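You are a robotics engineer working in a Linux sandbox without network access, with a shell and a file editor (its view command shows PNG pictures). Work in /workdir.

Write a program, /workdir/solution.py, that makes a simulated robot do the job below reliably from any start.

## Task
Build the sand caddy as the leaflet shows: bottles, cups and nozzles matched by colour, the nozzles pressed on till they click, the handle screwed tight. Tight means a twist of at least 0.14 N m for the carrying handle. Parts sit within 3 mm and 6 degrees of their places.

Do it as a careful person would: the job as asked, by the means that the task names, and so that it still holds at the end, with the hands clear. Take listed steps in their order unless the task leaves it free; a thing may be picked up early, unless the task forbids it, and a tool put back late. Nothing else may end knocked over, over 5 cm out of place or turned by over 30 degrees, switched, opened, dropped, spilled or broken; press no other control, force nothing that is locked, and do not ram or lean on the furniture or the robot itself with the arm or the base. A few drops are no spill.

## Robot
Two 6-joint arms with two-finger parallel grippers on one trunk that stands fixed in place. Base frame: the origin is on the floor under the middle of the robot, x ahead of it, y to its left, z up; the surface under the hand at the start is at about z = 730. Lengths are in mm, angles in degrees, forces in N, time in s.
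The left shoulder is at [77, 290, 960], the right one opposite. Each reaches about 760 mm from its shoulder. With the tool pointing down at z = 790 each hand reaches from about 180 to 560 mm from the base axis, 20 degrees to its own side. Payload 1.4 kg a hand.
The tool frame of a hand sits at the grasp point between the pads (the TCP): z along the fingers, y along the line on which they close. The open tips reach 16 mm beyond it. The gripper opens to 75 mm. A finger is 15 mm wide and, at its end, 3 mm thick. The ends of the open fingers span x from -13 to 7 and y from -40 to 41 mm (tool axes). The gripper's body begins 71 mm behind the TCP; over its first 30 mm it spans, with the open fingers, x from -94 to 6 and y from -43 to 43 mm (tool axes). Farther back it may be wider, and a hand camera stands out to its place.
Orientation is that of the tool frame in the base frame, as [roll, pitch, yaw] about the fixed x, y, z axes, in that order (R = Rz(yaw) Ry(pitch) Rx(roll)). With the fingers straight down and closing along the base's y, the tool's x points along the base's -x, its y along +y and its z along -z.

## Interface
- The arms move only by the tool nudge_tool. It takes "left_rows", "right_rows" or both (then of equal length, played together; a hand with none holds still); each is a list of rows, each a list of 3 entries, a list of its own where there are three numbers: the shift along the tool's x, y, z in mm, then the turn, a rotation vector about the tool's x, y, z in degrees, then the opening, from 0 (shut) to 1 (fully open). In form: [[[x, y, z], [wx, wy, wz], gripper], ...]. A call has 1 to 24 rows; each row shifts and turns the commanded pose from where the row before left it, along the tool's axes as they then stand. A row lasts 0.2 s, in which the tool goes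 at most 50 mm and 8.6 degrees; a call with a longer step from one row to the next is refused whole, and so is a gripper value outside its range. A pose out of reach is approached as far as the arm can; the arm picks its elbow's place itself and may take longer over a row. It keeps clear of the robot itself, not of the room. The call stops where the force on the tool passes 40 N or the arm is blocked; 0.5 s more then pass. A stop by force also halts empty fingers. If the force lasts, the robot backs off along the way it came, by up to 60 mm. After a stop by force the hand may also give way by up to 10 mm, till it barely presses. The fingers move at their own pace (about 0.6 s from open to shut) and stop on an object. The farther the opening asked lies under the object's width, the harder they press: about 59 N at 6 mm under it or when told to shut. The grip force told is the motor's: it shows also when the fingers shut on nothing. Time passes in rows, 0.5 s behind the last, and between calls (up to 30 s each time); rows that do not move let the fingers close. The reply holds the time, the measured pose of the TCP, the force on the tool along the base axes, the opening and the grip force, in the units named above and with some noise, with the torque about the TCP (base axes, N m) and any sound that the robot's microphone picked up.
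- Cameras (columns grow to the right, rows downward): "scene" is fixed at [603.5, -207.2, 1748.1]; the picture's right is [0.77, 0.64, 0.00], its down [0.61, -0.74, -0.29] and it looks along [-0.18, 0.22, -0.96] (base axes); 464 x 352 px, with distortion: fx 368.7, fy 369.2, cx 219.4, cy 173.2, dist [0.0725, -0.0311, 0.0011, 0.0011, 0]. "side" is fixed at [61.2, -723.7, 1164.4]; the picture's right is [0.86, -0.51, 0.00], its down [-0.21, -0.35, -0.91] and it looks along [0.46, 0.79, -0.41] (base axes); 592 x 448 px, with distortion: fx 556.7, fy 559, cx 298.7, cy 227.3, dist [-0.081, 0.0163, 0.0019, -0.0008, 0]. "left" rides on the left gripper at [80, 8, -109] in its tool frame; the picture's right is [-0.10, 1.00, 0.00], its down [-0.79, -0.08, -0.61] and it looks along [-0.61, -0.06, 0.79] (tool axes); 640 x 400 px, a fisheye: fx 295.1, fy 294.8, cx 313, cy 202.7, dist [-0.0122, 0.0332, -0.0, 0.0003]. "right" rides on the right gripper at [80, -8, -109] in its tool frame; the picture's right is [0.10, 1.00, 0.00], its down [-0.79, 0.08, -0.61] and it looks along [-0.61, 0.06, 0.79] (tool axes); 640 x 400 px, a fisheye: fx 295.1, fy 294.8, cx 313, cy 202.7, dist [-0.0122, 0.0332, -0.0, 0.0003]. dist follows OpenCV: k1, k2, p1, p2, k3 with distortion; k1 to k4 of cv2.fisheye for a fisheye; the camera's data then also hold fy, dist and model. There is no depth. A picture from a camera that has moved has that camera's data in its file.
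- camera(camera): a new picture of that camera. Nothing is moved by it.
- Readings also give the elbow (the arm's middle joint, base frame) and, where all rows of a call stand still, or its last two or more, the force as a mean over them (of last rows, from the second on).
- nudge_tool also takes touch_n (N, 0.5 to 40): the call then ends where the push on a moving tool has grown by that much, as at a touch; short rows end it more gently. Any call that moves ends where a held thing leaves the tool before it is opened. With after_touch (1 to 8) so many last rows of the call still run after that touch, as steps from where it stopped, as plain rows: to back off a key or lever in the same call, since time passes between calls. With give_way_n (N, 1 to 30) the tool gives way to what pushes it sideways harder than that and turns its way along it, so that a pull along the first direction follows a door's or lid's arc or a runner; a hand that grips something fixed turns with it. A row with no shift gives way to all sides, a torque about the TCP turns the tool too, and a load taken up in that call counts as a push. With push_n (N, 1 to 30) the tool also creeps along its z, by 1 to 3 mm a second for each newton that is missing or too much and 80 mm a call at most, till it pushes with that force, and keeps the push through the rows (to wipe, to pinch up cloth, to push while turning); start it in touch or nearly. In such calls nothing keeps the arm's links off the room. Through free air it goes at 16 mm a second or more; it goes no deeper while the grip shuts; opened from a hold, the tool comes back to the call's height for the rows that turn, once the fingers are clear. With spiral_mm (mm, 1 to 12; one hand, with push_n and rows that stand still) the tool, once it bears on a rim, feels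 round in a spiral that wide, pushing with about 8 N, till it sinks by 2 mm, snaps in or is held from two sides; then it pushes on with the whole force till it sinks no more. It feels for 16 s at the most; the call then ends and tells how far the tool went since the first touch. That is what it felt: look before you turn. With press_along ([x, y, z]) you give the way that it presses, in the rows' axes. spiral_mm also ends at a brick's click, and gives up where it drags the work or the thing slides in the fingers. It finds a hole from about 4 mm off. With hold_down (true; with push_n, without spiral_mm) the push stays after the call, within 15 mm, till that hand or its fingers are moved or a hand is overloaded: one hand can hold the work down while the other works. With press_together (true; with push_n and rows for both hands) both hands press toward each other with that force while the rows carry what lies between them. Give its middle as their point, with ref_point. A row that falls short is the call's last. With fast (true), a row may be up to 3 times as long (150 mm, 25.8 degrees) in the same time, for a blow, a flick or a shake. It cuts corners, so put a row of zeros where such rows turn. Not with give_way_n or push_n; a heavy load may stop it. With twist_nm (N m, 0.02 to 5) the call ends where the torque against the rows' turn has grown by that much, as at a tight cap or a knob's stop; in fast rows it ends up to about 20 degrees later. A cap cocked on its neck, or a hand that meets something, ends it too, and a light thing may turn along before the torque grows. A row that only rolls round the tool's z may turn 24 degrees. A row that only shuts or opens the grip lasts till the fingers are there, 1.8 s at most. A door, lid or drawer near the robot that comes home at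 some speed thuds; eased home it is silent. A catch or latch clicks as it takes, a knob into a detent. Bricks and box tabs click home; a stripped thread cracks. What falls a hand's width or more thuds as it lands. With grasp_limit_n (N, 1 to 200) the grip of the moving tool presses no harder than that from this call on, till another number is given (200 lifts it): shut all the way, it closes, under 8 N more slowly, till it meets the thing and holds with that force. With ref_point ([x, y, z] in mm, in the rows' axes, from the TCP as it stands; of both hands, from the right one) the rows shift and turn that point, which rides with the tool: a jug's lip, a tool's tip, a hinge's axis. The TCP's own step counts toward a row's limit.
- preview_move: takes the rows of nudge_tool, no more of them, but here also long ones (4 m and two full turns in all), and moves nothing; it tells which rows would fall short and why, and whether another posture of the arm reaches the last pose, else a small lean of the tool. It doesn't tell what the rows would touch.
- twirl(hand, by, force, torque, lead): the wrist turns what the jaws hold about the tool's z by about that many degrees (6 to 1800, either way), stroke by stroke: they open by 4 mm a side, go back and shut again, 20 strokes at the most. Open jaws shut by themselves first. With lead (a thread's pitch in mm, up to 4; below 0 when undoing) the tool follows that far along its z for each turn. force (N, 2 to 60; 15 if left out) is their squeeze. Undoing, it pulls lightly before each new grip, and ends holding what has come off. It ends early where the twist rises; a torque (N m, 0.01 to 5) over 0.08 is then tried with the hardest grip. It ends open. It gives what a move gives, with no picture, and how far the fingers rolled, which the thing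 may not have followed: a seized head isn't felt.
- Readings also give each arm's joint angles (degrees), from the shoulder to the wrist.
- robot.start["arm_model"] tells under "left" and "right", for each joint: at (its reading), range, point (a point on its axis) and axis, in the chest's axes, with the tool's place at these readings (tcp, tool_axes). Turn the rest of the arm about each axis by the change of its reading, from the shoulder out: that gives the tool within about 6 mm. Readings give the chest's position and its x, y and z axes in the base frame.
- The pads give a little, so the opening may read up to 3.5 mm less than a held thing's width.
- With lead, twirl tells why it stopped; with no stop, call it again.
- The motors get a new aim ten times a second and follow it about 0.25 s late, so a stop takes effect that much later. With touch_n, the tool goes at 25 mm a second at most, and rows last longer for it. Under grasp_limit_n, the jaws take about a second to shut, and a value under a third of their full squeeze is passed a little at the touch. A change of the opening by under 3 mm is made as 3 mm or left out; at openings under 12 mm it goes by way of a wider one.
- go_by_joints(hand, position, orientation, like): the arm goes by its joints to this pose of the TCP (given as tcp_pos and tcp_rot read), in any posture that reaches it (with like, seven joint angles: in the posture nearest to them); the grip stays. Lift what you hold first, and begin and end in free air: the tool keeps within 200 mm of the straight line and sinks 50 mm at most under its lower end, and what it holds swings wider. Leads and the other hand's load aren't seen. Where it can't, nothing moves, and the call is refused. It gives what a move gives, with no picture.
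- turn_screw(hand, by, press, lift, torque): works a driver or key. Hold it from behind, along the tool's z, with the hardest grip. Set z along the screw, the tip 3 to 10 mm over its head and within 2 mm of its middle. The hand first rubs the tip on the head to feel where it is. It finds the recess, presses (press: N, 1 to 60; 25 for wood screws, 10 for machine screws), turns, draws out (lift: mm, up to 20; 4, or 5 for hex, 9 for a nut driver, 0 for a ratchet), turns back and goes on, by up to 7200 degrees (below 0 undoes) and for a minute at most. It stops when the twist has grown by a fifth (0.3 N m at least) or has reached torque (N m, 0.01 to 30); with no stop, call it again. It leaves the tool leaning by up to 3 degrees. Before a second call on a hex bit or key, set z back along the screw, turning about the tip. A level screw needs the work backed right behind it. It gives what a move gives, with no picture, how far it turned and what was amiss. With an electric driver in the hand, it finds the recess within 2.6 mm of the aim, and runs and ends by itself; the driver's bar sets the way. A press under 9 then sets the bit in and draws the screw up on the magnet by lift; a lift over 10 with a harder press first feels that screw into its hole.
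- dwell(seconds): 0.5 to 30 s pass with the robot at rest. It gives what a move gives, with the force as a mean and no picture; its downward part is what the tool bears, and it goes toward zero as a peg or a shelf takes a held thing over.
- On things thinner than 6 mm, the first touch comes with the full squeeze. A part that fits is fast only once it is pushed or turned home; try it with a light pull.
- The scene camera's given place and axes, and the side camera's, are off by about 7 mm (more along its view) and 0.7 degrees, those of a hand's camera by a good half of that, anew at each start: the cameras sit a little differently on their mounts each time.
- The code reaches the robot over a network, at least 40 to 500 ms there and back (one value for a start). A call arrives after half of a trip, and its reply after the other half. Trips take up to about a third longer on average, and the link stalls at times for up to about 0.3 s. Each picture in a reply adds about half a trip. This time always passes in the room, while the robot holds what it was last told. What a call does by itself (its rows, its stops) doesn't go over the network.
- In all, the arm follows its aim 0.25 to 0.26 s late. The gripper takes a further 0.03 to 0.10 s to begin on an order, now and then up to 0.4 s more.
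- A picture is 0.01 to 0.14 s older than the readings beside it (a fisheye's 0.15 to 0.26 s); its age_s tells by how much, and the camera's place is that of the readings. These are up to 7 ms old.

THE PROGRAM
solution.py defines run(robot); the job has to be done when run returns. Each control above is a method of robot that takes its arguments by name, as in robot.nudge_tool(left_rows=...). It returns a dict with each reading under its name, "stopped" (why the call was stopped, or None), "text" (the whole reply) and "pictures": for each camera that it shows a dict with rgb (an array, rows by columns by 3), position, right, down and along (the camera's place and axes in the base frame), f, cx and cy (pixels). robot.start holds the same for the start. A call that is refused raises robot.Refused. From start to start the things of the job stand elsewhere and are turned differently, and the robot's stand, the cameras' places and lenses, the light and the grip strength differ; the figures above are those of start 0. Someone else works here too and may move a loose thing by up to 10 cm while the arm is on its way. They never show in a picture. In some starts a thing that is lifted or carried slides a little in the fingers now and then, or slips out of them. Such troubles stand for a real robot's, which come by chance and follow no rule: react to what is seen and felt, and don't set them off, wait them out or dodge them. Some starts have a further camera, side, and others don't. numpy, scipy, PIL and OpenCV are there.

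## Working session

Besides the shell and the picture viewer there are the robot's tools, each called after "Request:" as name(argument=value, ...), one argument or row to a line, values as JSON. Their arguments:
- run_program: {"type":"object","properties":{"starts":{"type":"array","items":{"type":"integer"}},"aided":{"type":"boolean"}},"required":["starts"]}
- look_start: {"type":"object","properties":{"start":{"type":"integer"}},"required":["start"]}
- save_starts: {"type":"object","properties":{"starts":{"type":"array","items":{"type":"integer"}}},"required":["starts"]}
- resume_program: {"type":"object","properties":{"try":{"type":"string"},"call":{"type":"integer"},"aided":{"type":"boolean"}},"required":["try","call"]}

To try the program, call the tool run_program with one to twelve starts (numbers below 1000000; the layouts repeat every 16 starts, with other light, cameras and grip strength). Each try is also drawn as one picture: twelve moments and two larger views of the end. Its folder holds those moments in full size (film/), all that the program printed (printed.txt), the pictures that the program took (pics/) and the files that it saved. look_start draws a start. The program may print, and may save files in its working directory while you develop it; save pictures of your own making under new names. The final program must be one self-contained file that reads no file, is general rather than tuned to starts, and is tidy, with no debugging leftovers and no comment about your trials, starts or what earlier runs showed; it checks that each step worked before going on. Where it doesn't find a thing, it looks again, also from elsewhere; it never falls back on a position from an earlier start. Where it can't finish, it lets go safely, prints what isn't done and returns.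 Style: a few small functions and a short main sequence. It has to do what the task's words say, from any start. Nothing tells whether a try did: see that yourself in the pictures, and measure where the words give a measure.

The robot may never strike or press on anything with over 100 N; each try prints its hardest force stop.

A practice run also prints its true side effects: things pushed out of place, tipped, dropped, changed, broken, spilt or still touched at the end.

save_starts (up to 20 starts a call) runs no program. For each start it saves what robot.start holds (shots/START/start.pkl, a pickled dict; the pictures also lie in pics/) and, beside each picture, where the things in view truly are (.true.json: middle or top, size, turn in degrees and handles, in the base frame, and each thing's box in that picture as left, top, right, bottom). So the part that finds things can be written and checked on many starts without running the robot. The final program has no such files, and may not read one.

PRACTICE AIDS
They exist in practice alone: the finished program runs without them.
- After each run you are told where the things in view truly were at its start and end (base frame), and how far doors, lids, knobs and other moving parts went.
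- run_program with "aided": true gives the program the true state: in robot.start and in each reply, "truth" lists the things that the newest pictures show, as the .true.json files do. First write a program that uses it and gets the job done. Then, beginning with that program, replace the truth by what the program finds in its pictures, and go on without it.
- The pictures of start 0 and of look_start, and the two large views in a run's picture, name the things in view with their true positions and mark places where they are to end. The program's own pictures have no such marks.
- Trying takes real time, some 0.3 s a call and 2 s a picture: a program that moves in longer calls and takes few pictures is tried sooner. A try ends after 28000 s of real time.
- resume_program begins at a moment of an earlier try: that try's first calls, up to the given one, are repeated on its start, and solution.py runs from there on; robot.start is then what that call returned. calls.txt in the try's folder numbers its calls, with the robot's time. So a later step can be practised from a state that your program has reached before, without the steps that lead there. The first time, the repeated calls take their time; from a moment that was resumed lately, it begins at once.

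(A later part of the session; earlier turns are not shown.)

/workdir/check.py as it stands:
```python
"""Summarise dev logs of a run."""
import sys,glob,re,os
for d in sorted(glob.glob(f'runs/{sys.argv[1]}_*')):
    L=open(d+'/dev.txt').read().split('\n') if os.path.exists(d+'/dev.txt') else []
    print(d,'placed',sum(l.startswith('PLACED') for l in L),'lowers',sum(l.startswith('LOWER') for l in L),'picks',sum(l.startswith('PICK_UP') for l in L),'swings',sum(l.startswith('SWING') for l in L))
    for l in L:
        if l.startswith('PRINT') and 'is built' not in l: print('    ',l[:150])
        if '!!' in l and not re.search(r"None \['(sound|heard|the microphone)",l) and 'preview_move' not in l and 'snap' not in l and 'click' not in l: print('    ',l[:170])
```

Request:
run_program(
  starts=[200,201,202,203,204,205,206,207,208,209,210,211],
  aided=true,
)

```text
start 200: the program ran to its end; ended at 809 s after 608 calls; force stops 0; side effects: none; picture: runs/038_start200/film.png
truly, at the start (base frame, mm): caddy foot middle [464.0, 32.0, 747.0], turned 7.0 degrees; red sand bottle middle [484.0, 225.0, 772.0], turned -144.0 degrees; yellow sand bottle middle [499.0, 413.0, 772.0], turned -69.0 degrees; green sand bottle middle [494.0, 319.0, 772.0], turned -94.0 degrees; blue sand bottle middle [431.0, 394.0, 772.0], turned -137.0 degrees; purple sand bottle middle [404.0, 280.0, 772.0], turned -69.0 degrees; red nozzle middle [487.0, -248.0, 749.0], turned -89.0 degrees; yellow nozzle middle [403.0, -337.0, 749.0], turned -89.0 degrees; green nozzle middle [400.0, -167.0, 749.0], turned -89.0 degrees; blue nozzle middle [403.0, -251.0, 749.0], turned -89.0 degrees; purple nozzle middle [483.0, -163.0, 749.0], turned -89.0 degrees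; carrying handle middle [490.0, -343.0, 812.0], turned -89.0 degrees; nozzle tray middle [447.0, -254.0, 738.0], turned -89.0 degrees; bottle tray middle [452.0, 322.0, 737.0], turned -94.0 degrees; batik mat middle [681.0, -292.0, 754.0], its own corners [[761.0, -251.0, 731.0], [679.0, -390.0, 733.0], [738.0, -340.0, 754.0], [622.0, -224.0, 731.0]], 22% lying open; caddy leaflet middle [696.0, 30.0, 863.0], turned -91.0 degrees
truly, at the end (base frame, mm): caddy foot middle [315.0, 25.0, 747.0], turned 0.0 degrees; red sand bottle middle [314.0, -31.0, 782.0], turned -166.0 degrees; yellow sand bottle middle [367.0, 7.0, 782.0], turned -125.0 degrees; green sand bottle middle [349.0, 70.0, 782.0], turned -135.0 degrees; blue sand bottle middle [281.0, 70.0, 782.0], turned 123.0 degrees; purple sand bottle middle [263.0, 7.0, 782.0], turned -120.0 degrees; red nozzle middle [314.0, -31.0, 828.0], turned -89.0 degrees; yellow nozzle middle [367.0, 7.0, 827.0], turned -36.0 degrees; green nozzle middle [349.0, 70.0, 827.0], turned -54.0 degrees; blue nozzle middle [281.0, 70.0, 827.0], turned -56.0 degrees; purple nozzle middle [263.0, 7.0, 827.0], turned -49.0 degrees; carrying handle middle [315.0, 25.0, 829.0], turned -31.0 degrees; bottle tray middle [452.0, 322.0, 737.0], turned -94.0 degrees; nozzle tray middle [447.0, -254.0, 738.0], turned -89.0 degrees; batik mat middle [681.0, -292.0, 754.0], its own corners [[761.0, -251.0, 731.0], [679.0, -390.0, 733.0], [738.0, -340.0, 754.0], [622.0, -224.0, 731.0]], 22% lying open
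The sand caddy is built.

start 201: the program ran to its end; ended at 797 s after 544 calls; force stops 0; side effects: none; picture: runs/038_start201/film.png
truly, at the start (base frame, mm): caddy foot middle [448.0, -19.0, 747.0], turned -60.0 degrees; red sand bottle middle [499.0, 162.0, 772.0], turned -144.0 degrees; yellow sand bottle middle [511.0, 350.0, 772.0], turned -69.0 degrees; green sand bottle middle [507.0, 256.0, 772.0], turned -94.0 degrees; blue sand bottle middle [398.0, 316.0, 772.0], turned 71.0 degrees; purple sand bottle middle [418.0, 215.0, 772.0], turned -69.0 degrees; red nozzle middle [490.0, -303.0, 749.0], turned -94.0 degrees; yellow nozzle middle [399.0, -385.0, 749.0], turned -94.0 degrees; green nozzle middle [411.0, -215.0, 749.0], turned -94.0 degrees; blue nozzle middle [407.0, -299.0, 749.0], turned -94.0 degrees; purple nozzle middle [494.0, -219.0, 749.0], turned -94.0 degrees; carrying handle middle [484.0, -398.0, 812.0], turned -94.0 degrees; bottle tray middle [465.0, 258.0, 737.0], turned -94.0 degrees; nozzle tray middle [450.0, -306.0, 738.0], turned -94.0 degrees; teal t-shirt middle [701.0, 345.0, 762.0], its own corners (two of the hem, then the upper outer ends) [[622.0, 340.0, 731.0], [694.0, 349.0, 731.0], [750.0, 247.0, 731.0], [646.0, 422.0, 731.0]], the middle of its top edge [785.0, 323.0, 735.0], 20% lying open
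truly, at the end (base frame, mm): caddy foot middle [313.0, 2.0, 747.0], turned -63.0 degrees; red sand bottle middle [264.0, -23.0, 782.0], turned 176.0 degrees; yellow sand bottle middle [321.0, -54.0, 782.0], turned -107.0 degrees; green sand bottle middle [368.0, -8.0, 782.0], turned -132.0 degrees; blue sand bottle middle [338.0, 51.0, 782.0], turned 48.0 degrees; purple sand bottle middle [273.0, 41.0, 782.0], turned -106.0 degrees; red nozzle middle [264.0, -23.0, 827.0], turned -79.0 degrees; yellow nozzle middle [321.0, -54.0, 827.0], turned -37.0 degrees; green nozzle middle [368.0, -8.0, 827.0], turned -62.0 degrees; blue nozzle middle [338.0, 51.0, 827.0], turned -60.0 degrees; purple nozzle middle [273.0, 41.0, 827.0], turned -45.0 degrees; carrying handle middle [313.0, 2.0, 829.0], turned -31.0 degrees; nozzle tray middle [450.0, -306.0, 738.0], turned -94.0 degrees; bottle tray middle [465.0, 258.0, 737.0], turned -94.0 degrees; batik mat middle [680.0, -342.0, 754.0], its own corners [[761.0, -301.0, 731.0], [679.0, -440.0, 733.0], [738.0, -390.0, 754.0], [622.0, -274.0, 731.0]], 22% lying open
The sand caddy is built.

start 202: the program ran to its end; ended at 995 s after 552 calls; force stops 0; side effects: none; picture: runs/038_start202/film.png
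truly, at the start (base frame, mm): caddy foot middle [482.0, 63.0, 747.0], turned -88.0 degrees; red sand bottle middle [502.0, 217.0, 772.0], turned -141.0 degrees; yellow sand bottle middle [505.0, 404.0, 772.0], turned -66.0 degrees; green sand bottle middle [505.0, 310.0, 772.0], turned -91.0 degrees; blue sand bottle middle [223.0, 341.0, 768.0], turned 93.0 degrees; purple sand bottle middle [418.0, 266.0, 772.0], turned -66.0 degrees; red nozzle middle [500.0, -277.0, 749.0], turned -94.0 degrees; yellow nozzle middle [408.0, -358.0, 749.0], turned -94.0 degrees; green nozzle middle [420.0, -188.0, 749.0], turned -94.0 degrees; blue nozzle middle [416.0, -272.0, 749.0], turned -94.0 degrees; purple nozzle middle [503.0, -192.0, 749.0], turned -94.0 degrees; carrying handle middle [494.0, -371.0, 812.0], turned -94.0 degrees; bottle tray middle [463.0, 311.0, 737.0], turned -91.0 degrees; nozzle tray middle [460.0, -279.0, 738.0], turned -94.0 degrees
truly, at the end (base frame, mm): caddy foot middle [315.0, 32.0, 747.0], turned -85.0 degrees; red sand bottle middle [259.0, 26.0, 782.0], turned 156.0 degrees; yellow sand bottle middle [302.0, -24.0, 782.0], turned -131.0 degrees; green sand bottle middle [363.0, 4.0, 782.0], turned -137.0 degrees; blue sand bottle middle [358.0, 69.0, 782.0], turned 42.0 degrees; purple sand bottle middle [293.0, 83.0, 782.0], turned -103.0 degrees; red nozzle middle [259.0, 26.0, 827.0], turned -77.0 degrees; yellow nozzle middle [302.0, -24.0, 827.0], turned -33.0 degrees; green nozzle middle [363.0, 4.0, 827.0], turned -65.0 degrees; blue nozzle middle [358.0, 69.0, 827.0], turned -67.0 degrees; purple nozzle middle [293.0, 83.0, 827.0], turned -47.0 degrees; carrying handle middle [315.0, 32.0, 829.0], turned -31.0 degrees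; nozzle tray middle [460.0, -279.0, 738.0], turned -94.0 degrees; bottle tray middle [463.0, 311.0, 737.0], turned -91.0 degrees; batik mat middle [681.0, -292.0, 754.0], its own corners [[761.0, -251.0, 731.0], [679.0, -390.0, 733.0], [738.0, -340.0, 754.0], [622.0, -224.0, 731.0]], 22% lying open
The sand caddy is built.

start 203: the program ran to its end; ended at 1010 s after 596 calls; force stops 0; side effects: none; picture: runs/038_start203/film.png
truly, at the start (base frame, mm): caddy foot middle [492.0, 79.0, 747.0], turned 44.0 degrees; red sand bottle middle [548.0, 270.0, 772.0], turned -136.0 degrees; yellow sand bottle middle [535.0, 458.0, 772.0], turned -61.0 degrees; green sand bottle middle [543.0, 364.0, 772.0], turned -86.0 degrees; blue sand bottle middle [353.0, 439.0, 768.0], turned 173.0 degrees; purple sand bottle middle [461.0, 312.0, 772.0], turned -61.0 degrees; red nozzle middle [554.0, -197.0, 749.0], turned -87.0 degrees; yellow nozzle middle [473.0, -288.0, 749.0], turned -87.0 degrees; green nozzle middle [464.0, -118.0, 749.0], turned -87.0 degrees; blue nozzle middle [470.0, -202.0, 749.0], turned -87.0 degrees; purple nozzle middle [547.0, -112.0, 749.0], turned -87.0 degrees; carrying handle middle [559.0, -292.0, 812.0], turned -87.0 degrees; bottle tray middle [501.0, 361.0, 737.0], turned -86.0 degrees; nozzle tray middle [514.0, -204.0, 738.0], turned -87.0 degrees
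truly, at the end (base frame, mm): caddy foot middle [322.0, 39.0, 747.0], turned 47.0 degrees; red sand bottle middle [363.0, 2.0, 782.0], turned -136.0 degrees; yellow sand bottle middle [371.0, 67.0, 782.0], turned -116.0 degrees; green sand bottle middle [312.0, 95.0, 782.0], turned -153.0 degrees; blue sand bottle middle [266.0, 47.0, 782.0], turned 96.0 degrees; purple sand bottle middle [299.0, -10.0, 782.0], turned -112.0 degrees; red nozzle middle [363.0, 2.0, 827.0], turned -51.0 degrees; yellow nozzle middle [371.0, 67.0, 827.0], turned -38.0 degrees; green nozzle middle [312.0, 95.0, 828.0], turned -53.0 degrees; blue nozzle middle [266.0, 47.0, 827.0], turned -61.0 degrees; purple nozzle middle [299.0, -10.0, 828.0], turned -56.0 degrees; carrying handle middle [322.0, 39.0, 829.0], turned -34.0 degrees; bottle tray middle [501.0, 361.0, 737.0], turned -86.0 degrees; nozzle tray middle [514.0, -204.0, 738.0], turned -87.0 degrees
The sand caddy is built.

start 204: the program ran to its end; ended at 884 s after 562 calls; force stops 0; side effects: none; picture: runs/038_start204/film.png
truly, at the start (base frame, mm): caddy foot middle [465.0, 28.0, 747.0], turned -9.0 degrees; red sand bottle middle [503.0, 234.0, 772.0], turned -141.0 degrees; yellow sand bottle middle [507.0, 422.0, 772.0], turned -66.0 degrees; green sand bottle middle [507.0, 328.0, 772.0], turned -91.0 degrees; blue sand bottle middle [418.0, 366.0, 772.0], turned -143.0 degrees; purple sand bottle middle [420.0, 283.0, 772.0], turned -66.0 degrees; red nozzle middle [495.0, -277.0, 749.0], turned -92.0 degrees; yellow nozzle middle [406.0, -361.0, 749.0], turned -92.0 degrees; green nozzle middle [413.0, -191.0, 749.0], turned -92.0 degrees; blue nozzle middle [411.0, -275.0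, 749.0], turned -92.0 degrees; purple nozzle middle [496.0, -192.0, 749.0], turned -92.0 degrees; carrying handle middle [492.0, -372.0, 812.0], turned -92.0 degrees; nozzle tray middle [455.0, -281.0, 738.0], turned -92.0 degrees; bottle tray middle [465.0, 329.0, 737.0], turned -91.0 degrees; caddy leaflet middle [680.0, 50.0, 863.0], turned -89.0 degrees; batik mat middle [681.0, -292.0, 754.0], its own corners [[761.0, -251.0, 731.0], [679.0, -390.0, 733.0], [738.0, -340.0, 754.0], [622.0, -224.0, 731.0]], 22% lying open
truly, at the end (base frame, mm): caddy foot middle [320.0, 15.0, 747.0], turned -7.0 degrees; red sand bottle middle [311.0, -41.0, 782.0], turned 175.0 degrees; yellow sand bottle middle [370.0, -9.0, 782.0], turned -125.0 degrees; green sand bottle middle [358.0, 56.0, 782.0], turned -134.0 degrees; blue sand bottle middle [293.0, 64.0, 782.0], turned 162.0 degrees; purple sand bottle middle [265.0, 3.0, 782.0], turned -117.0 degrees; red nozzle middle [311.0, -41.0, 827.0], turned -88.0 degrees; yellow nozzle middle [370.0, -9.0, 827.0], turned -37.0 degrees; green nozzle middle [358.0, 56.0, 827.0], turned -58.0 degrees; blue nozzle middle [293.0, 64.0, 827.0], turned -57.0 degrees; purple nozzle middle [265.0, 3.0, 828.0], turned -47.0 degrees; carrying handle middle [320.0, 15.0, 829.0], turned -30.0 degrees; nozzle tray middle [455.0, -281.0, 738.0], turned -92.0 degrees; bottle tray middle [465.0, 329.0, 737.0], turned -91.0 degrees; batik mat middle [681.0, -292.0, 754.0], its own corners [[761.0, -251.0, 731.0], [679.0, -390.0, 733.0], [738.0, -340.0, 754.0], [622.0, -224.0, 731.0]], 22% lying open
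The sand caddy is built.

start 205: the program ran to its end; ended at 763 s after 552 calls; force stops 0; side effects: none; picture: runs/038_start205/film.png
truly, at the start (base frame, mm): caddy foot middle [446.0, -69.0, 747.0], turned 55.0 degrees; red sand bottle middle [501.0, 116.0, 772.0], turned -140.0 degrees; yellow sand bottle middle [500.0, 304.0, 772.0], turned -65.0 degrees; green sand bottle middle [503.0, 210.0, 772.0], turned -90.0 degrees; blue sand bottle middle [352.0, 256.0, 768.0], turned 27.0 degrees; purple sand bottle middle [417.0, 164.0, 772.0], turned -65.0 degrees; red nozzle middle [487.0, -366.0, 749.0], turned -88.0 degrees; yellow nozzle middle [404.0, -455.0, 749.0], turned -88.0 degrees; green nozzle middle [399.0, -286.0, 749.0], turned -88.0 degrees; blue nozzle middle [403.0, -369.0, 749.0], turned -88.0 degrees; purple nozzle middle [482.0, -281.0, 749.0], turned -88.0 degrees; carrying handle middle [490.0, -461.0, 812.0], turned -88.0 degrees; bottle tray middle [461.0, 210.0, 737.0], turned -90.0 degrees; nozzle tray middle [447.0, -372.0, 738.0], turned -88.0 degrees; teal t-shirt middle [701.0, 295.0, 762.0], its own corners (two of the hem, then the upper outer ends) [[622.0, 290.0, 731.0], [694.0, 299.0, 731.0], [750.0, 197.0, 731.0], [646.0, 372.0, 731.0]], the middle of its top edge [785.0, 273.0, 735.0], 20% lying open
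truly, at the end (base frame, mm): caddy foot middle [315.0, -34.0, 747.0], turned 57.0 degrees; red sand bottle middle [362.0, -64.0, 782.0], turned 150.0 degrees; yellow sand bottle middle [358.0, 1.0, 782.0], turned -111.0 degrees; green sand bottle middle [294.0, 18.0, 782.0], turned -129.0 degrees; blue sand bottle middle [260.0, -37.0, 782.0], turned -23.0 degrees; purple sand bottle middle [300.0, -89.0, 782.0], turned -102.0 degrees; red nozzle middle [362.0, -64.0, 827.0], turned -101.0 degrees; yellow nozzle middle [358.0, 1.0, 827.0], turned -37.0 degrees; green nozzle middle [294.0, 18.0, 827.0], turned -35.0 degrees; blue nozzle middle [260.0, -37.0, 827.0], turned -3.0 degrees; purple nozzle middle [300.0, -89.0, 827.0], turned -48.0 degrees; carrying handle middle [315.0, -34.0, 829.0], turned -19.0 degrees; nozzle tray middle [447.0, -372.0, 738.0], turned -88.0 degrees; bottle tray middle [461.0, 210.0, 737.0], turned -90.0 degrees; batik mat middle [680.0, -392.0, 754.0], its own corners [[761.0, -351.0, 731.0], [679.0, -490.0, 733.0], [738.0, -440.0, 754.0], [622.0, -324.0, 731.0]], 22% lying open
The sand caddy is built.

start 206: the program ran to its end; ended at 1008 s after 691 calls; force stops 0; side effects: none; picture: runs/038_start206/film.png
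truly, at the start (base frame, mm): caddy foot middle [449.0, -41.0, 747.0], turned 151.0 degrees; red sand bottle middle [503.0, 157.0, 772.0], turned -140.0 degrees; yellow sand bottle middle [505.0, 345.0, 772.0], turned -65.0 degrees; green sand bottle middle [506.0, 251.0, 772.0], turned -90.0 degrees; blue sand bottle middle [227.0, 301.0, 768.0], turned -118.0 degrees; purple sand bottle middle [420.0, 206.0, 772.0], turned -65.0 degrees; red nozzle middle [489.0, -320.0, 749.0], turned -88.0 degrees; yellow nozzle middle [406.0, -410.0, 749.0], turned -88.0 degrees; green nozzle middle [401.0, -240.0, 749.0], turned -88.0 degrees; blue nozzle middle [405.0, -324.0, 749.0], turned -88.0 degrees; purple nozzle middle [483.0, -235.0, 749.0], turned -88.0 degrees; carrying handle middle [492.0, -415.0, 812.0], turned -88.0 degrees; nozzle tray middle [449.0, -327.0, 738.0], turned -88.0 degrees; bottle tray middle [464.0, 252.0, 737.0], turned -90.0 degrees; caddy leaflet middle [695.0, -20.0, 863.0], turned -88.0 degrees; batik mat middle [680.0, -342.0, 754.0], its own corners [[761.0, -301.0, 731.0], [679.0, -440.0, 733.0], [738.0, -390.0, 754.0], [622.0, -274.0, 731.0]], 22% lying open
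truly, at the end (base frame, mm): caddy foot middle [321.0, -29.0, 747.0], turned 152.0 degrees; red sand bottle middle [347.0, 21.0, 782.0], turned -165.0 degrees; yellow sand bottle middle [281.0, 12.0, 782.0], turned -163.0 degrees; green sand bottle middle [269.0, -53.0, 782.0], turned 177.0 degrees; blue sand bottle middle [329.0, -85.0, 782.0], turned 84.0 degrees; purple sand bottle middle [375.0, -38.0, 782.0], turned -99.0 degrees; red nozzle middle [347.0, 21.0, 828.0], turned -76.0 degrees; yellow nozzle middle [281.0, 12.0, 827.0], turned -16.0 degrees; green nozzle middle [269.0, -53.0, 827.0], turned -49.0 degrees; blue nozzle middle [329.0, -85.0, 827.0], turned -24.0 degrees; purple nozzle middle [375.0, -38.0, 827.0], turned -59.0 degrees; carrying handle middle [321.0, -29.0, 829.0], turned -26.0 degrees; nozzle tray middle [449.0, -327.0, 738.0], turned -88.0 degrees; bottle tray middle [464.0, 252.0, 737.0], turned -90.0 degrees; batik mat middle [680.0, -342.0, 754.0], its own corners [[761.0, -301.0, 731.0], [679.0, -440.0, 733.0], [738.0, -390.0, 754.0], [622.0, -274.0, 731.0]], 22% lying open
The sand caddy is built.

start 207: the program ran to its end; ended at 856 s after 583 calls; force stops 0; side effects: none; picture: runs/038_start207/film.png
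truly, at the start (base frame, mm): caddy foot middle [458.0, 30.0, 747.0], turned -95.0 degrees; red sand bottle middle [503.0, 227.0, 772.0], turned -140.0 degrees; yellow sand bottle middle [503.0, 415.0, 772.0], turned -65.0 degrees; green sand bottle middle [505.0, 321.0, 772.0], turned -90.0 degrees; blue sand bottle middle [285.0, 365.0, 768.0], turned 141.0 degrees; purple sand bottle middle [419.0, 275.0, 772.0], turned -65.0 degrees; red nozzle middle [483.0, -258.0, 749.0], turned -98.0 degrees; yellow nozzle middle [385.0, -332.0, 749.0], turned -98.0 degrees; green nozzle middle [410.0, -164.0, 749.0], turned -98.0 degrees; blue nozzle middle [399.0, -247.0, 749.0], turned -98.0 degrees; purple nozzle middle [492.0, -173.0, 749.0], turned -98.0 degrees; carrying handle middle [469.0, -352.0, 812.0], turned -98.0 degrees; nozzle tray middle [442.0, -257.0, 738.0], turned -98.0 degrees; bottle tray middle [463.0, 321.0, 737.0], turned -90.0 degrees
truly, at the end (base frame, mm): caddy foot middle [318.0, 20.0, 747.0], turned -95.0 degrees; red sand bottle middle [262.0, 25.0, 782.0], turned 154.0 degrees; yellow sand bottle middle [296.0, -32.0, 782.0], turned -137.0 degrees; green sand bottle middle [360.0, -17.0, 782.0], turned -141.0 degrees; blue sand bottle middle [365.0, 51.0, 782.0], turned 66.0 degrees; purple sand bottle middle [305.0, 76.0, 782.0], turned -105.0 degrees; red nozzle middle [262.0, 25.0, 828.0], turned -87.0 degrees; yellow nozzle middle [296.0, -32.0, 827.0], turned -45.0 degrees; green nozzle middle [360.0, -17.0, 827.0], turned -75.0 degrees; blue nozzle middle [365.0, 51.0, 827.0], turned -57.0 degrees; purple nozzle middle [305.0, 76.0, 827.0], turned -57.0 degrees; carrying handle middle [318.0, 20.0, 829.0], turned -41.0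 degrees; bottle tray middle [463.0, 321.0, 737.0], turned -90.0 degrees; nozzle tray middle [442.0, -257.0, 738.0], turned -98.0 degrees; teal t-shirt middle [701.0, 395.0, 762.0], its own corners (two of the hem, then the upper outer ends) [[622.0, 390.0, 731.0], [694.0, 399.0, 731.0], [750.0, 297.0, 731.0], [646.0, 472.0, 731.0]], the middle of its top edge [785.0, 373.0, 735.0], 20% lying open
The sand caddy is built.

start 208: the program ran to its end; ended at 784 s after 577 calls; force stops 0; side effects: none; picture: runs/038_start208/film.png
truly, at the start (base frame, mm): caddy foot middle [512.0, 38.0, 747.0], turned 28.0 degrees; red sand bottle middle [553.0, 227.0, 772.0], turned -140.0 degrees; yellow sand bottle middle [553.0, 415.0, 772.0], turned -65.0 degrees; green sand bottle middle [555.0, 321.0, 772.0], turned -90.0 degrees; blue sand bottle middle [295.0, 350.0, 768.0], turned 129.0 degrees; purple sand bottle middle [469.0, 275.0, 772.0], turned -65.0 degrees; red nozzle middle [532.0, -252.0, 749.0], turned -94.0 degrees; yellow nozzle middle [440.0, -332.0, 749.0], turned -94.0 degrees; green nozzle middle [454.0, -163.0, 749.0], turned -94.0 degrees; blue nozzle middle [448.0, -247.0, 749.0], turned -94.0 degrees; purple nozzle middle [536.0, -167.0, 749.0], turned -94.0 degrees; carrying handle middle [525.0, -347.0, 812.0], turned -94.0 degrees; nozzle tray middle [492.0, -254.0, 738.0], turned -94.0 degrees; bottle tray middle [513.0, 321.0, 737.0], turned -90.0 degrees
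truly, at the end (base frame, mm): caddy foot middle [315.0, 23.0, 747.0], turned 26.0 degrees; red sand bottle middle [339.0, -27.0, 782.0], turned -141.0 degrees; yellow sand bottle middle [371.0, 31.0, 782.0], turned -119.0 degrees; green sand bottle middle [325.0, 77.0, 782.0], turned -173.0 degrees; blue sand bottle middle [265.0, 48.0, 782.0], turned 47.0 degrees; purple sand bottle middle [275.0, -16.0, 782.0], turned -116.0 degrees; red nozzle middle [339.0, -27.0, 827.0], turned -95.0 degrees; yellow nozzle middle [371.0, 31.0, 827.0], turned -41.0 degrees; green nozzle middle [325.0, 77.0, 827.0], turned -57.0 degrees; blue nozzle middle [265.0, 48.0, 827.0], turned -62.0 degrees; purple nozzle middle [275.0, -16.0, 827.0], turned -56.0 degrees; carrying handle middle [315.0, 23.0, 829.0], turned -36.0 degrees; nozzle tray middle [492.0, -254.0, 738.0], turned -94.0 degrees; bottle tray middle [513.0, 321.0, 737.0], turned -90.0 degrees
The sand caddy is built.

start 209: the program ran to its end; ended at 891 s after 639 calls; force stops 0; side effects: none; picture: runs/038_start209/film.png
truly, at the start (base frame, mm): caddy foot middle [526.0, -56.0, 747.0], turned 85.0 degrees; red sand bottle middle [562.0, 167.0, 772.0], turned -137.0 degrees; yellow sand bottle middle [551.0, 354.0, 772.0], turned -62.0 degrees; green sand bottle middle [558.0, 261.0, 772.0], turned -87.0 degrees; blue sand bottle middle [453.0, 319.0, 772.0], turned 74.0 degrees; purple sand bottle middle [475.0, 210.0, 772.0], turned -62.0 degrees; red nozzle middle [553.0, -314.0, 749.0], turned -90.0 degrees; yellow nozzle middle [467.0, -401.0, 749.0], turned -90.0 degrees; green nozzle middle [468.0, -231.0, 749.0], turned -90.0 degrees; blue nozzle middle [469.0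, -315.0, 749.0], turned -90.0 degrees; purple nozzle middle [551.0, -229.0, 749.0], turned -90.0 degrees; carrying handle middle [553.0, -409.0, 812.0], turned -90.0 degrees; bottle tray middle [516.0, 258.0, 737.0], turned -87.0 degrees; nozzle tray middle [513.0, -319.0, 738.0], turned -90.0 degrees; teal t-shirt middle [751.0, 345.0, 762.0], its own corners (two of the hem, then the upper outer ends) [[672.0, 340.0, 731.0], [744.0, 349.0, 731.0], [800.0, 247.0, 731.0], [696.0, 422.0, 731.0]], the middle of its top edge [835.0, 323.0, 735.0], 20% lying open
truly, at the end (base frame, mm): caddy foot middle [312.0, -26.0, 747.0], turned 82.0 degrees; red sand bottle middle [366.0, -33.0, 782.0], turned -169.0 degrees; yellow sand bottle middle [336.0, 24.0, 782.0], turned -113.0 degrees; green sand bottle middle [271.0, 14.0, 782.0], turned -175.0 degrees; blue sand bottle middle [262.0, -51.0, 782.0], turned 12.0 degrees; purple sand bottle middle [320.0, -80.0, 782.0], turned -105.0 degrees; red nozzle middle [366.0, -33.0, 827.0], turned 31.0 degrees; yellow nozzle middle [336.0, 24.0, 827.0], turned -26.0 degrees; green nozzle middle [271.0, 14.0, 827.0], turned -43.0 degrees; blue nozzle middle [262.0, -51.0, 827.0], turned -16.0 degrees; purple nozzle middle [320.0, -80.0, 827.0], turned -58.0 degrees; carrying handle middle [312.0, -26.0, 829.0], turned -29.0 degrees; nozzle tray middle [513.0, -319.0, 738.0], turned -90.0 degrees; bottle tray middle [516.0, 258.0, 737.0], turned -87.0 degrees
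The sand caddy is built.

start 210: the program ran to its end; ended at 923 s after 610 calls; force stops 0; side effects: none; picture: runs/038_start210/film.png
truly, at the start (base frame, mm): caddy foot middle [474.0, 110.0, 747.0], turned -103.0 degrees; red sand bottle middle [499.0, 322.0, 772.0], turned -139.0 degrees; yellow sand bottle middle [495.0, 510.0, 772.0], turned -64.0 degrees; green sand bottle middle [499.0, 416.0, 772.0], turned -89.0 degrees; blue sand bottle middle [438.0, 436.0, 772.0], turned -85.0 degrees; purple sand bottle middle [414.0, 369.0, 772.0], turned -64.0 degrees; red nozzle middle [501.0, -143.0, 749.0], turned -91.0 degrees; yellow nozzle middle [414.0, -229.0, 749.0], turned -91.0 degrees; green nozzle middle [417.0, -59.0, 749.0], turned -91.0 degrees; blue nozzle middle [417.0, -143.0, 749.0], turned -91.0 degrees; purple nozzle middle [500.0, -58.0, 749.0], turned -91.0 degrees; carrying handle middle [500.0, -238.0, 812.0], turned -91.0 degrees; bottle tray middle [457.0, 416.0, 737.0], turned -89.0 degrees; nozzle tray middle [461.0, -148.0, 738.0], turned -91.0 degrees
truly, at the end (base frame, mm): caddy foot middle [320.0, 57.0, 747.0], turned -104.0 degrees; red sand bottle middle [266.0, 72.0, 782.0], turned 169.0 degrees; yellow sand bottle middle [290.0, 10.0, 782.0], turned -161.0 degrees; green sand bottle middle [357.0, 14.0, 782.0], turned -168.0 degrees; blue sand bottle middle [371.0, 79.0, 782.0], turned -121.0 degrees; purple sand bottle middle [315.0, 113.0, 782.0], turned -112.0 degrees; red nozzle middle [266.0, 72.0, 827.0], turned -66.0 degrees; yellow nozzle middle [290.0, 10.0, 827.0], turned -45.0 degrees; green nozzle middle [357.0, 14.0, 827.0], turned -34.0 degrees; blue nozzle middle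 [371.0, 79.0, 827.0], turned -59.0 degrees; purple nozzle middle [315.0, 114.0, 828.0], turned -58.0 degrees; carrying handle middle [320.0, 57.0, 829.0], turned -41.0 degrees; bottle tray middle [457.0, 416.0, 737.0], turned -89.0 degrees; nozzle tray middle [457.0, -154.0, 738.0], turned -88.0 degrees
The sand caddy is built.

start 211: the program ran to its end; ended at 845 s after 599 calls; force stops 0; side effects: none; picture: runs/038_start211/film.png
truly, at the start (base frame, mm): caddy foot middle [491.0, 37.0, 747.0], turned -93.0 degrees; red sand bottle middle [557.0, 235.0, 772.0], turned -139.0 degrees; yellow sand bottle middle [554.0, 423.0, 772.0], turned -64.0 degrees; green sand bottle middle [558.0, 329.0, 772.0], turned -89.0 degrees; blue sand bottle middle [333.0, 336.0, 768.0], turned 150.0 degrees; purple sand bottle middle [472.0, 282.0, 772.0], turned -64.0 degrees; red nozzle middle [544.0, -227.0, 749.0], turned -92.0 degrees; yellow nozzle middle [455.0, -312.0, 749.0], turned -92.0 degrees; green nozzle middle [461.0, -142.0, 749.0], turned -92.0 degrees; blue nozzle middle [460.0, -226.0, 749.0], turned -92.0 degrees; purple nozzle middle [544.0, -142.0, 749.0], turned -92.0 degrees; carrying handle middle [541.0, -322.0, 812.0], turned -92.0 degrees; bottle tray middle [516.0, 329.0, 737.0], turned -89.0 degrees; nozzle tray middle [504.0, -231.0, 738.0], turned -92.0 degrees
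truly, at the end (base frame, mm): caddy foot middle [315.0, 19.0, 747.0], turned -89.0 degrees; red sand bottle middle [259.0, 19.0, 782.0], turned 132.0 degrees; yellow sand bottle middle [298.0, -34.0, 782.0], turned -134.0 degrees; green sand bottle middle [360.0, -13.0, 782.0], turned -140.0 degrees; blue sand bottle middle [360.0, 53.0, 782.0], turned 101.0 degrees; purple sand bottle middle [296.0, 72.0, 782.0], turned -107.0 degrees; red nozzle middle [259.0, 19.0, 828.0], turned -83.0 degrees; yellow nozzle middle [298.0, -34.0, 827.0], turned -43.0 degrees; green nozzle middle [360.0, -13.0, 827.0], turned -69.0 degrees; blue nozzle middle [360.0, 53.0, 827.0], turned -72.0 degrees; purple nozzle middle [296.0, 72.0, 827.0], turned -52.0 degrees; carrying handle middle [315.0, 19.0, 829.0], turned -38.0 degrees; bottle tray middle [516.0, 329.0, 737.0], turned -89.0 degrees; nozzle tray middle [504.0, -231.0, 738.0], turned -92.0 degrees
The sand caddy is built.
```

```bash
cd /workdir && python3 check.py 038 && for s in 200 203 210; do grep SWING runs/038_start$s/dev.txt | sed -E 's/.*SWING (-?[0-9]+) .* T \[ *[-0-9.]+ +[-0-9.]+ +([-0-9.]+) *\].*/\1:\2/' | tr '\n' ' '; echo; done
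```

```text
runs/038_start200 placed 11 lowers 29 picks 11 swings 33
runs/038_start201 placed 11 lowers 23 picks 11 swings 33
runs/038_start202 placed 11 lowers 29 picks 11 swings 33
runs/038_start203 placed 11 lowers 31 picks 12 swings 33
runs/038_start204 placed 11 lowers 27 picks 11 swings 31
runs/038_start205 placed 11 lowers 24 picks 11 swings 31
runs/038_start206 placed 11 lowers 43 picks 11 swings 31
runs/038_start207 placed 11 lowers 32 picks 11 swings 33
runs/038_start208 placed 11 lowers 25 picks 11 swings 33
runs/038_start209 placed 11 lowers 26 picks 11 swings 33
runs/038_start210 placed 11 lowers 33 picks 11 swings 31
runs/038_start211 placed 11 lowers 29 picks 11 swings 33
90:0. 45:0.03 0:0.02 -45:0.02 -90:0.02 90:0.01 45:0.05 0:0.07 -45:0.06 -90:0.01 90:-0.02 45:0.05 0:0.05 -45:0.02 -90:0.06 90:-0.03 45:0.06 0:0.09 -45:0.08 -90:0.03 90:-0.02 45:0.03 0:0.04 -45:0. -90:0.02 90:-0.05 45:0.05 0:0.04 -45:0.05 -90:0.17 90:-0.01 45:0.33 37:0.21 
90:-0.03 45:0.06 0:0.05 -45:0.04 -90:0.03 90:0. 45:0.03 0:0.03 -45:0.03 -90:0.01 90:-0.02 45:0.04 0:0.04 -45:0.08 -90:0.02 90:-0.01 45:0.05 0:0.06 -45:0.04 -90:0.02 90:0. 45:0.04 0:0.03 -45:0.03 -90:0.03 90:0. 45:0.05 0:0.04 -45:0.02 -90:0.2 90:-0.04 45:0.28 37:0.35 
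90:0.01 45:0.07 0:0.03 -45:0.03 -90:0.02 90:-0.03 45:0.06 0:0.03 -45:0.07 -90:0. 90:-0.04 45:0.02 0:0.06 -45:0.05 -90:0.03 90:-0.02 45:0.06 0:0.06 -45:0.05 -90:0.05 90:0. 45:0.04 0:0.04 -45:0.07 -90:0. 90:-0.03 45:0.03 0:0.08 -45:0.06 -90:0.23 -98:0.3 
```

View /workdir/runs/038_start210/film.png

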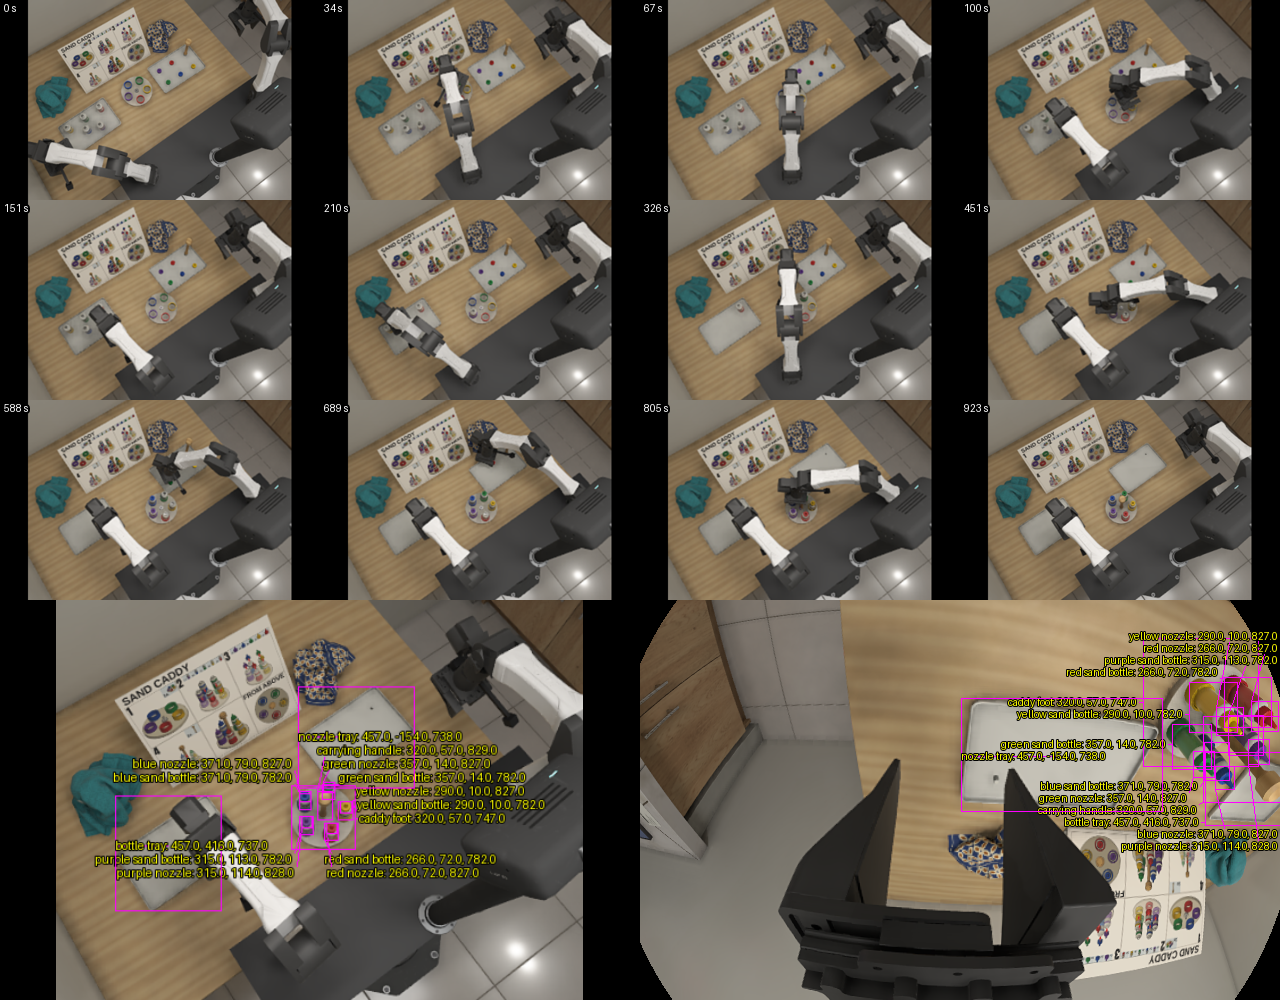

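```bash
cd /workdir && grep -hE "^LOWER" runs/038_start206/dev.txt | cut -c7-150
```

```text
purple bottle call 132 aim [-0.   5.  17.4] at [-0.56  5.75 18.38] sunk -1.87 lean 0.0 F [-2.   1.5  5.9]
purple bottle call 139 aim [ 0.   0.  17.4] at [-1.54 -0.1   9.61] sunk 7.78 lean 0.5 F [-0.5 -0.9  0.1]
blue bottle call 168 aim [ 0.   5.  17.4] at [ 1.42  4.22 15.76] sunk 1.13 lean 0.6 F [ 0.4 -0.5  3.4]
blue bottle call 174 aim [ 0.   0.  17.4] at [ 3.1   0.32 15.25] sunk 1.81 lean 0.8 F [ 0.1 -1.4  2.3]
blue bottle call 181 aim [ 0.   0.  17.4] at [ 0.62  0.21 15.55] sunk 1.31 lean 0.2 F [-0.6 -1.5  3.6]
blue bottle call 185 aim [ 1.3  0.  17.4] at [ 1.89  0.19 15.44] sunk 1.42 lean 0.3 F [ 0.3 -0.4  3.6]
blue bottle call 190 aim [-1.3 -0.  17.4] at [ 2.51  0.28 15.77] sunk 1.27 lean 1.3 F [-1.2  0.2  2.4]
blue bottle call 195 aim [ 0.   1.3 17.4] at [ 0.63  1.4  15.82] sunk 0.80 lean 0.3 F [ 0.  -0.7  5.2]
blue bottle call 199 aim [-0.  -1.3 17.4] at [ 4.46 -2.79 15.47] sunk 1.54 lean 1.2 F [-1.4  0.7  2.6]
blue bottle call 213 aim [-0.   5.  17.4] at [ 1.14  5.16 16.12] sunk 0.73 lean 0.5 F [ 0.2 -1.2  3.7]
blue bottle call 218 aim [ 0.   0.  17.4] at [ 0.58 -1.28 15.71] sunk 1.15 lean 0.3 F [ 0.3 -0.9  3.6]
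blue bottle call 225 aim [ 0.   0.  17.4] at [ 1.28 -1.53 15.59] sunk 1.43 lean 0.4 F [-1.   1.1  2.5]
blue bottle call 229 aim [ 1.3  0.  17.4] at [ 5.25 -1.03 14.87] sunk 2.02 lean 0.9 F [ 1.4 -1.9  3.4]
blue bottle call 234 aim [-1.3 -0.  17.4] at [ 1.58 -0.21 15.43] sunk 1.47 lean 1.2 F [-0.3 -1.3  3.3]
blue bottle call 241 aim [-0.   1.3 17.4] at [ 4.12  2.08 15.77] sunk 1.06 lean 1.0 F [ 0.6 -0.7  3.8]
blue bottle call 245 aim [ 0.  -1.3 17.4] at [ 2.21 -3.52 15.72] sunk 1.00 lean 0.7 F [-0.2 -0.8  4.5]
blue bottle call 260 aim [-0.   5.  17.4] at [-0.39  4.44 16.45] sunk 0.24 lean 0.1 F [-1.7  0.9  4.7]
blue bottle call 267 aim [ 0.   0.  17.4] at [ 0.26  0.81 16.08] sunk 0.70 lean 0.2 F [-0.6  1.9  4.1]
blue bottle call 274 aim [ 0.   0.  17.4] at [ 0.69 -2.05 15.47] sunk 1.81 lean 0.3 F [ 1.2 -1.4  0.8]
blue bottle call 278 aim [ 1.3  0.  17.4] at [ 1.55 -1.33 15.16] sunk 1.82 lean 0.2 F [0.1 1.  2.8]
blue bottle call 285 aim [-1.3 -0.  17.4] at [ 0.34 -2.87 12.79] sunk 4.64 lean 1.0 F [ 0.3  0.3 -0.2]
green bottle call 315 aim [-0.   5.  17.4] at [ 0.14  6.17 19.06] sunk -2.38 lean 0.4 F [ 0.1 -1.9  4.8]
green bottle call 321 aim [ 0.   0.  17.4] at [-0.4  -0.54 10.95] sunk 6.39 lean 0.5 F [ 0.9 -0.1  0.4]
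yellow bottle call 350 aim [ 0.   5.  17.4] at [ 0.8   6.06 18.49] sunk -2.01 lean 0.1 F [-1.9  0.5  6.1]
yellow bottle call 357 aim [ 0.   0.  17.4] at [-0.83  0.18  9.11] sunk 8.34 lean 0.4 F [ 0.2  0.1 -0.3]
red bottle call 382 aim [-0.   5.  17.4] at [-3.1   5.31 18.3 ] sunk -2.15 lean 0.4 F [-1.  -0.5  8.3]
red bottle call 388 aim [ 0.   0.  17.4] at [-0.71 -0.35 11.81] sunk 5.59 lean 0.1 F [-0.2 -0.9  0. ]
purple nozzle call 413 aim [0.  5.  8.8] at [-1.03  5.37  6.97] sunk 0.80 lean 0.1 F [-0.2  0.4  6.9]
purple nozzle call 417 aim [0.  0.  8.8] at [-1.04 -0.45  5.73] sunk 2.72 lean 0.2 F [-0.5 -0.4  2.3]
blue nozzle call 445 aim [0.  5.  8.8] at [-1.12  5.69  6.42] sunk 1.39 lean 0.2 F [-0.2  0.4  6.6]
blue nozzle call 449 aim [0.  0.  8.8] at [ 1.19 -0.64  7.88] sunk -0.04 lean 0.0 F [-0.5  0.8  6.4]
blue nozzle call 455 aim [0.  0.  8.8] at [ 1.22 -0.02  7.95] sunk -0.26 lean 0.5 F [1.  0.7 7.4]
blue nozzle call 460 aim [ 1.3 -0.   8.8] at [2.29 0.75 7.56] sunk 0.45 lean 0.4 F [0.6 0.2 5.3]
blue nozzle call 466 aim [-1.3  0.   8.8] at [-1.28 -0.82  5.98] sunk 2.61 lean 0.2 F [-0.3  0.8  1.4]
green nozzle call 497 aim [-0.   5.   8.8] at [-0.35  5.27  7.23] sunk 0.77 lean 0.1 F [-0.2  0.5  5.3]
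green nozzle call 503 aim [0.  0.  8.8] at [-0.68  0.25  5.78] sunk 2.51 lean 0.3 F [-0.5 -0.7  3.4]
yellow nozzle call 536 aim [-0.   5.   8.8] at [-0.65  4.9   7.67] sunk 0.29 lean 0.3 F [-0.4  0.6  5.6]
yellow nozzle call 541 aim [0.  0.  8.8] at [-0.55 -0.1   5.63] sunk 2.58 lean 0.1 F [1.5 0.8 3.9]
red nozzle call 571 aim [-0.   5.   8.8] at [0.11 6.44 6.8 ] sunk 1.37 lean 0.2 F [-0.9 -1.2  4.2]
red nozzle call 575 aim [0.  0.  8.8] at [ 0.13 -0.42  5.66] sunk 2.45 lean 0.2 F [-0.8 -0.9  4.6]
handle call 606 aim [ 0.  5. 14.] at [-1.17  4.97 11.9 ] sunk 1.50 lean 0.1 F [1.9 2.3 4. ]
handle call 611 aim [ 0.  0. 14.] at [-0.1  -0.68 13.17] sunk -0.19 lean 0.1 F [-0.3  0.1  6.8]
handle call 618 aim [ 0.  0. 14.] at [-1.31  0.55  5.67] sunk 8.30 lean 0.5 F [ 0.2 -0.1  0.2]
```

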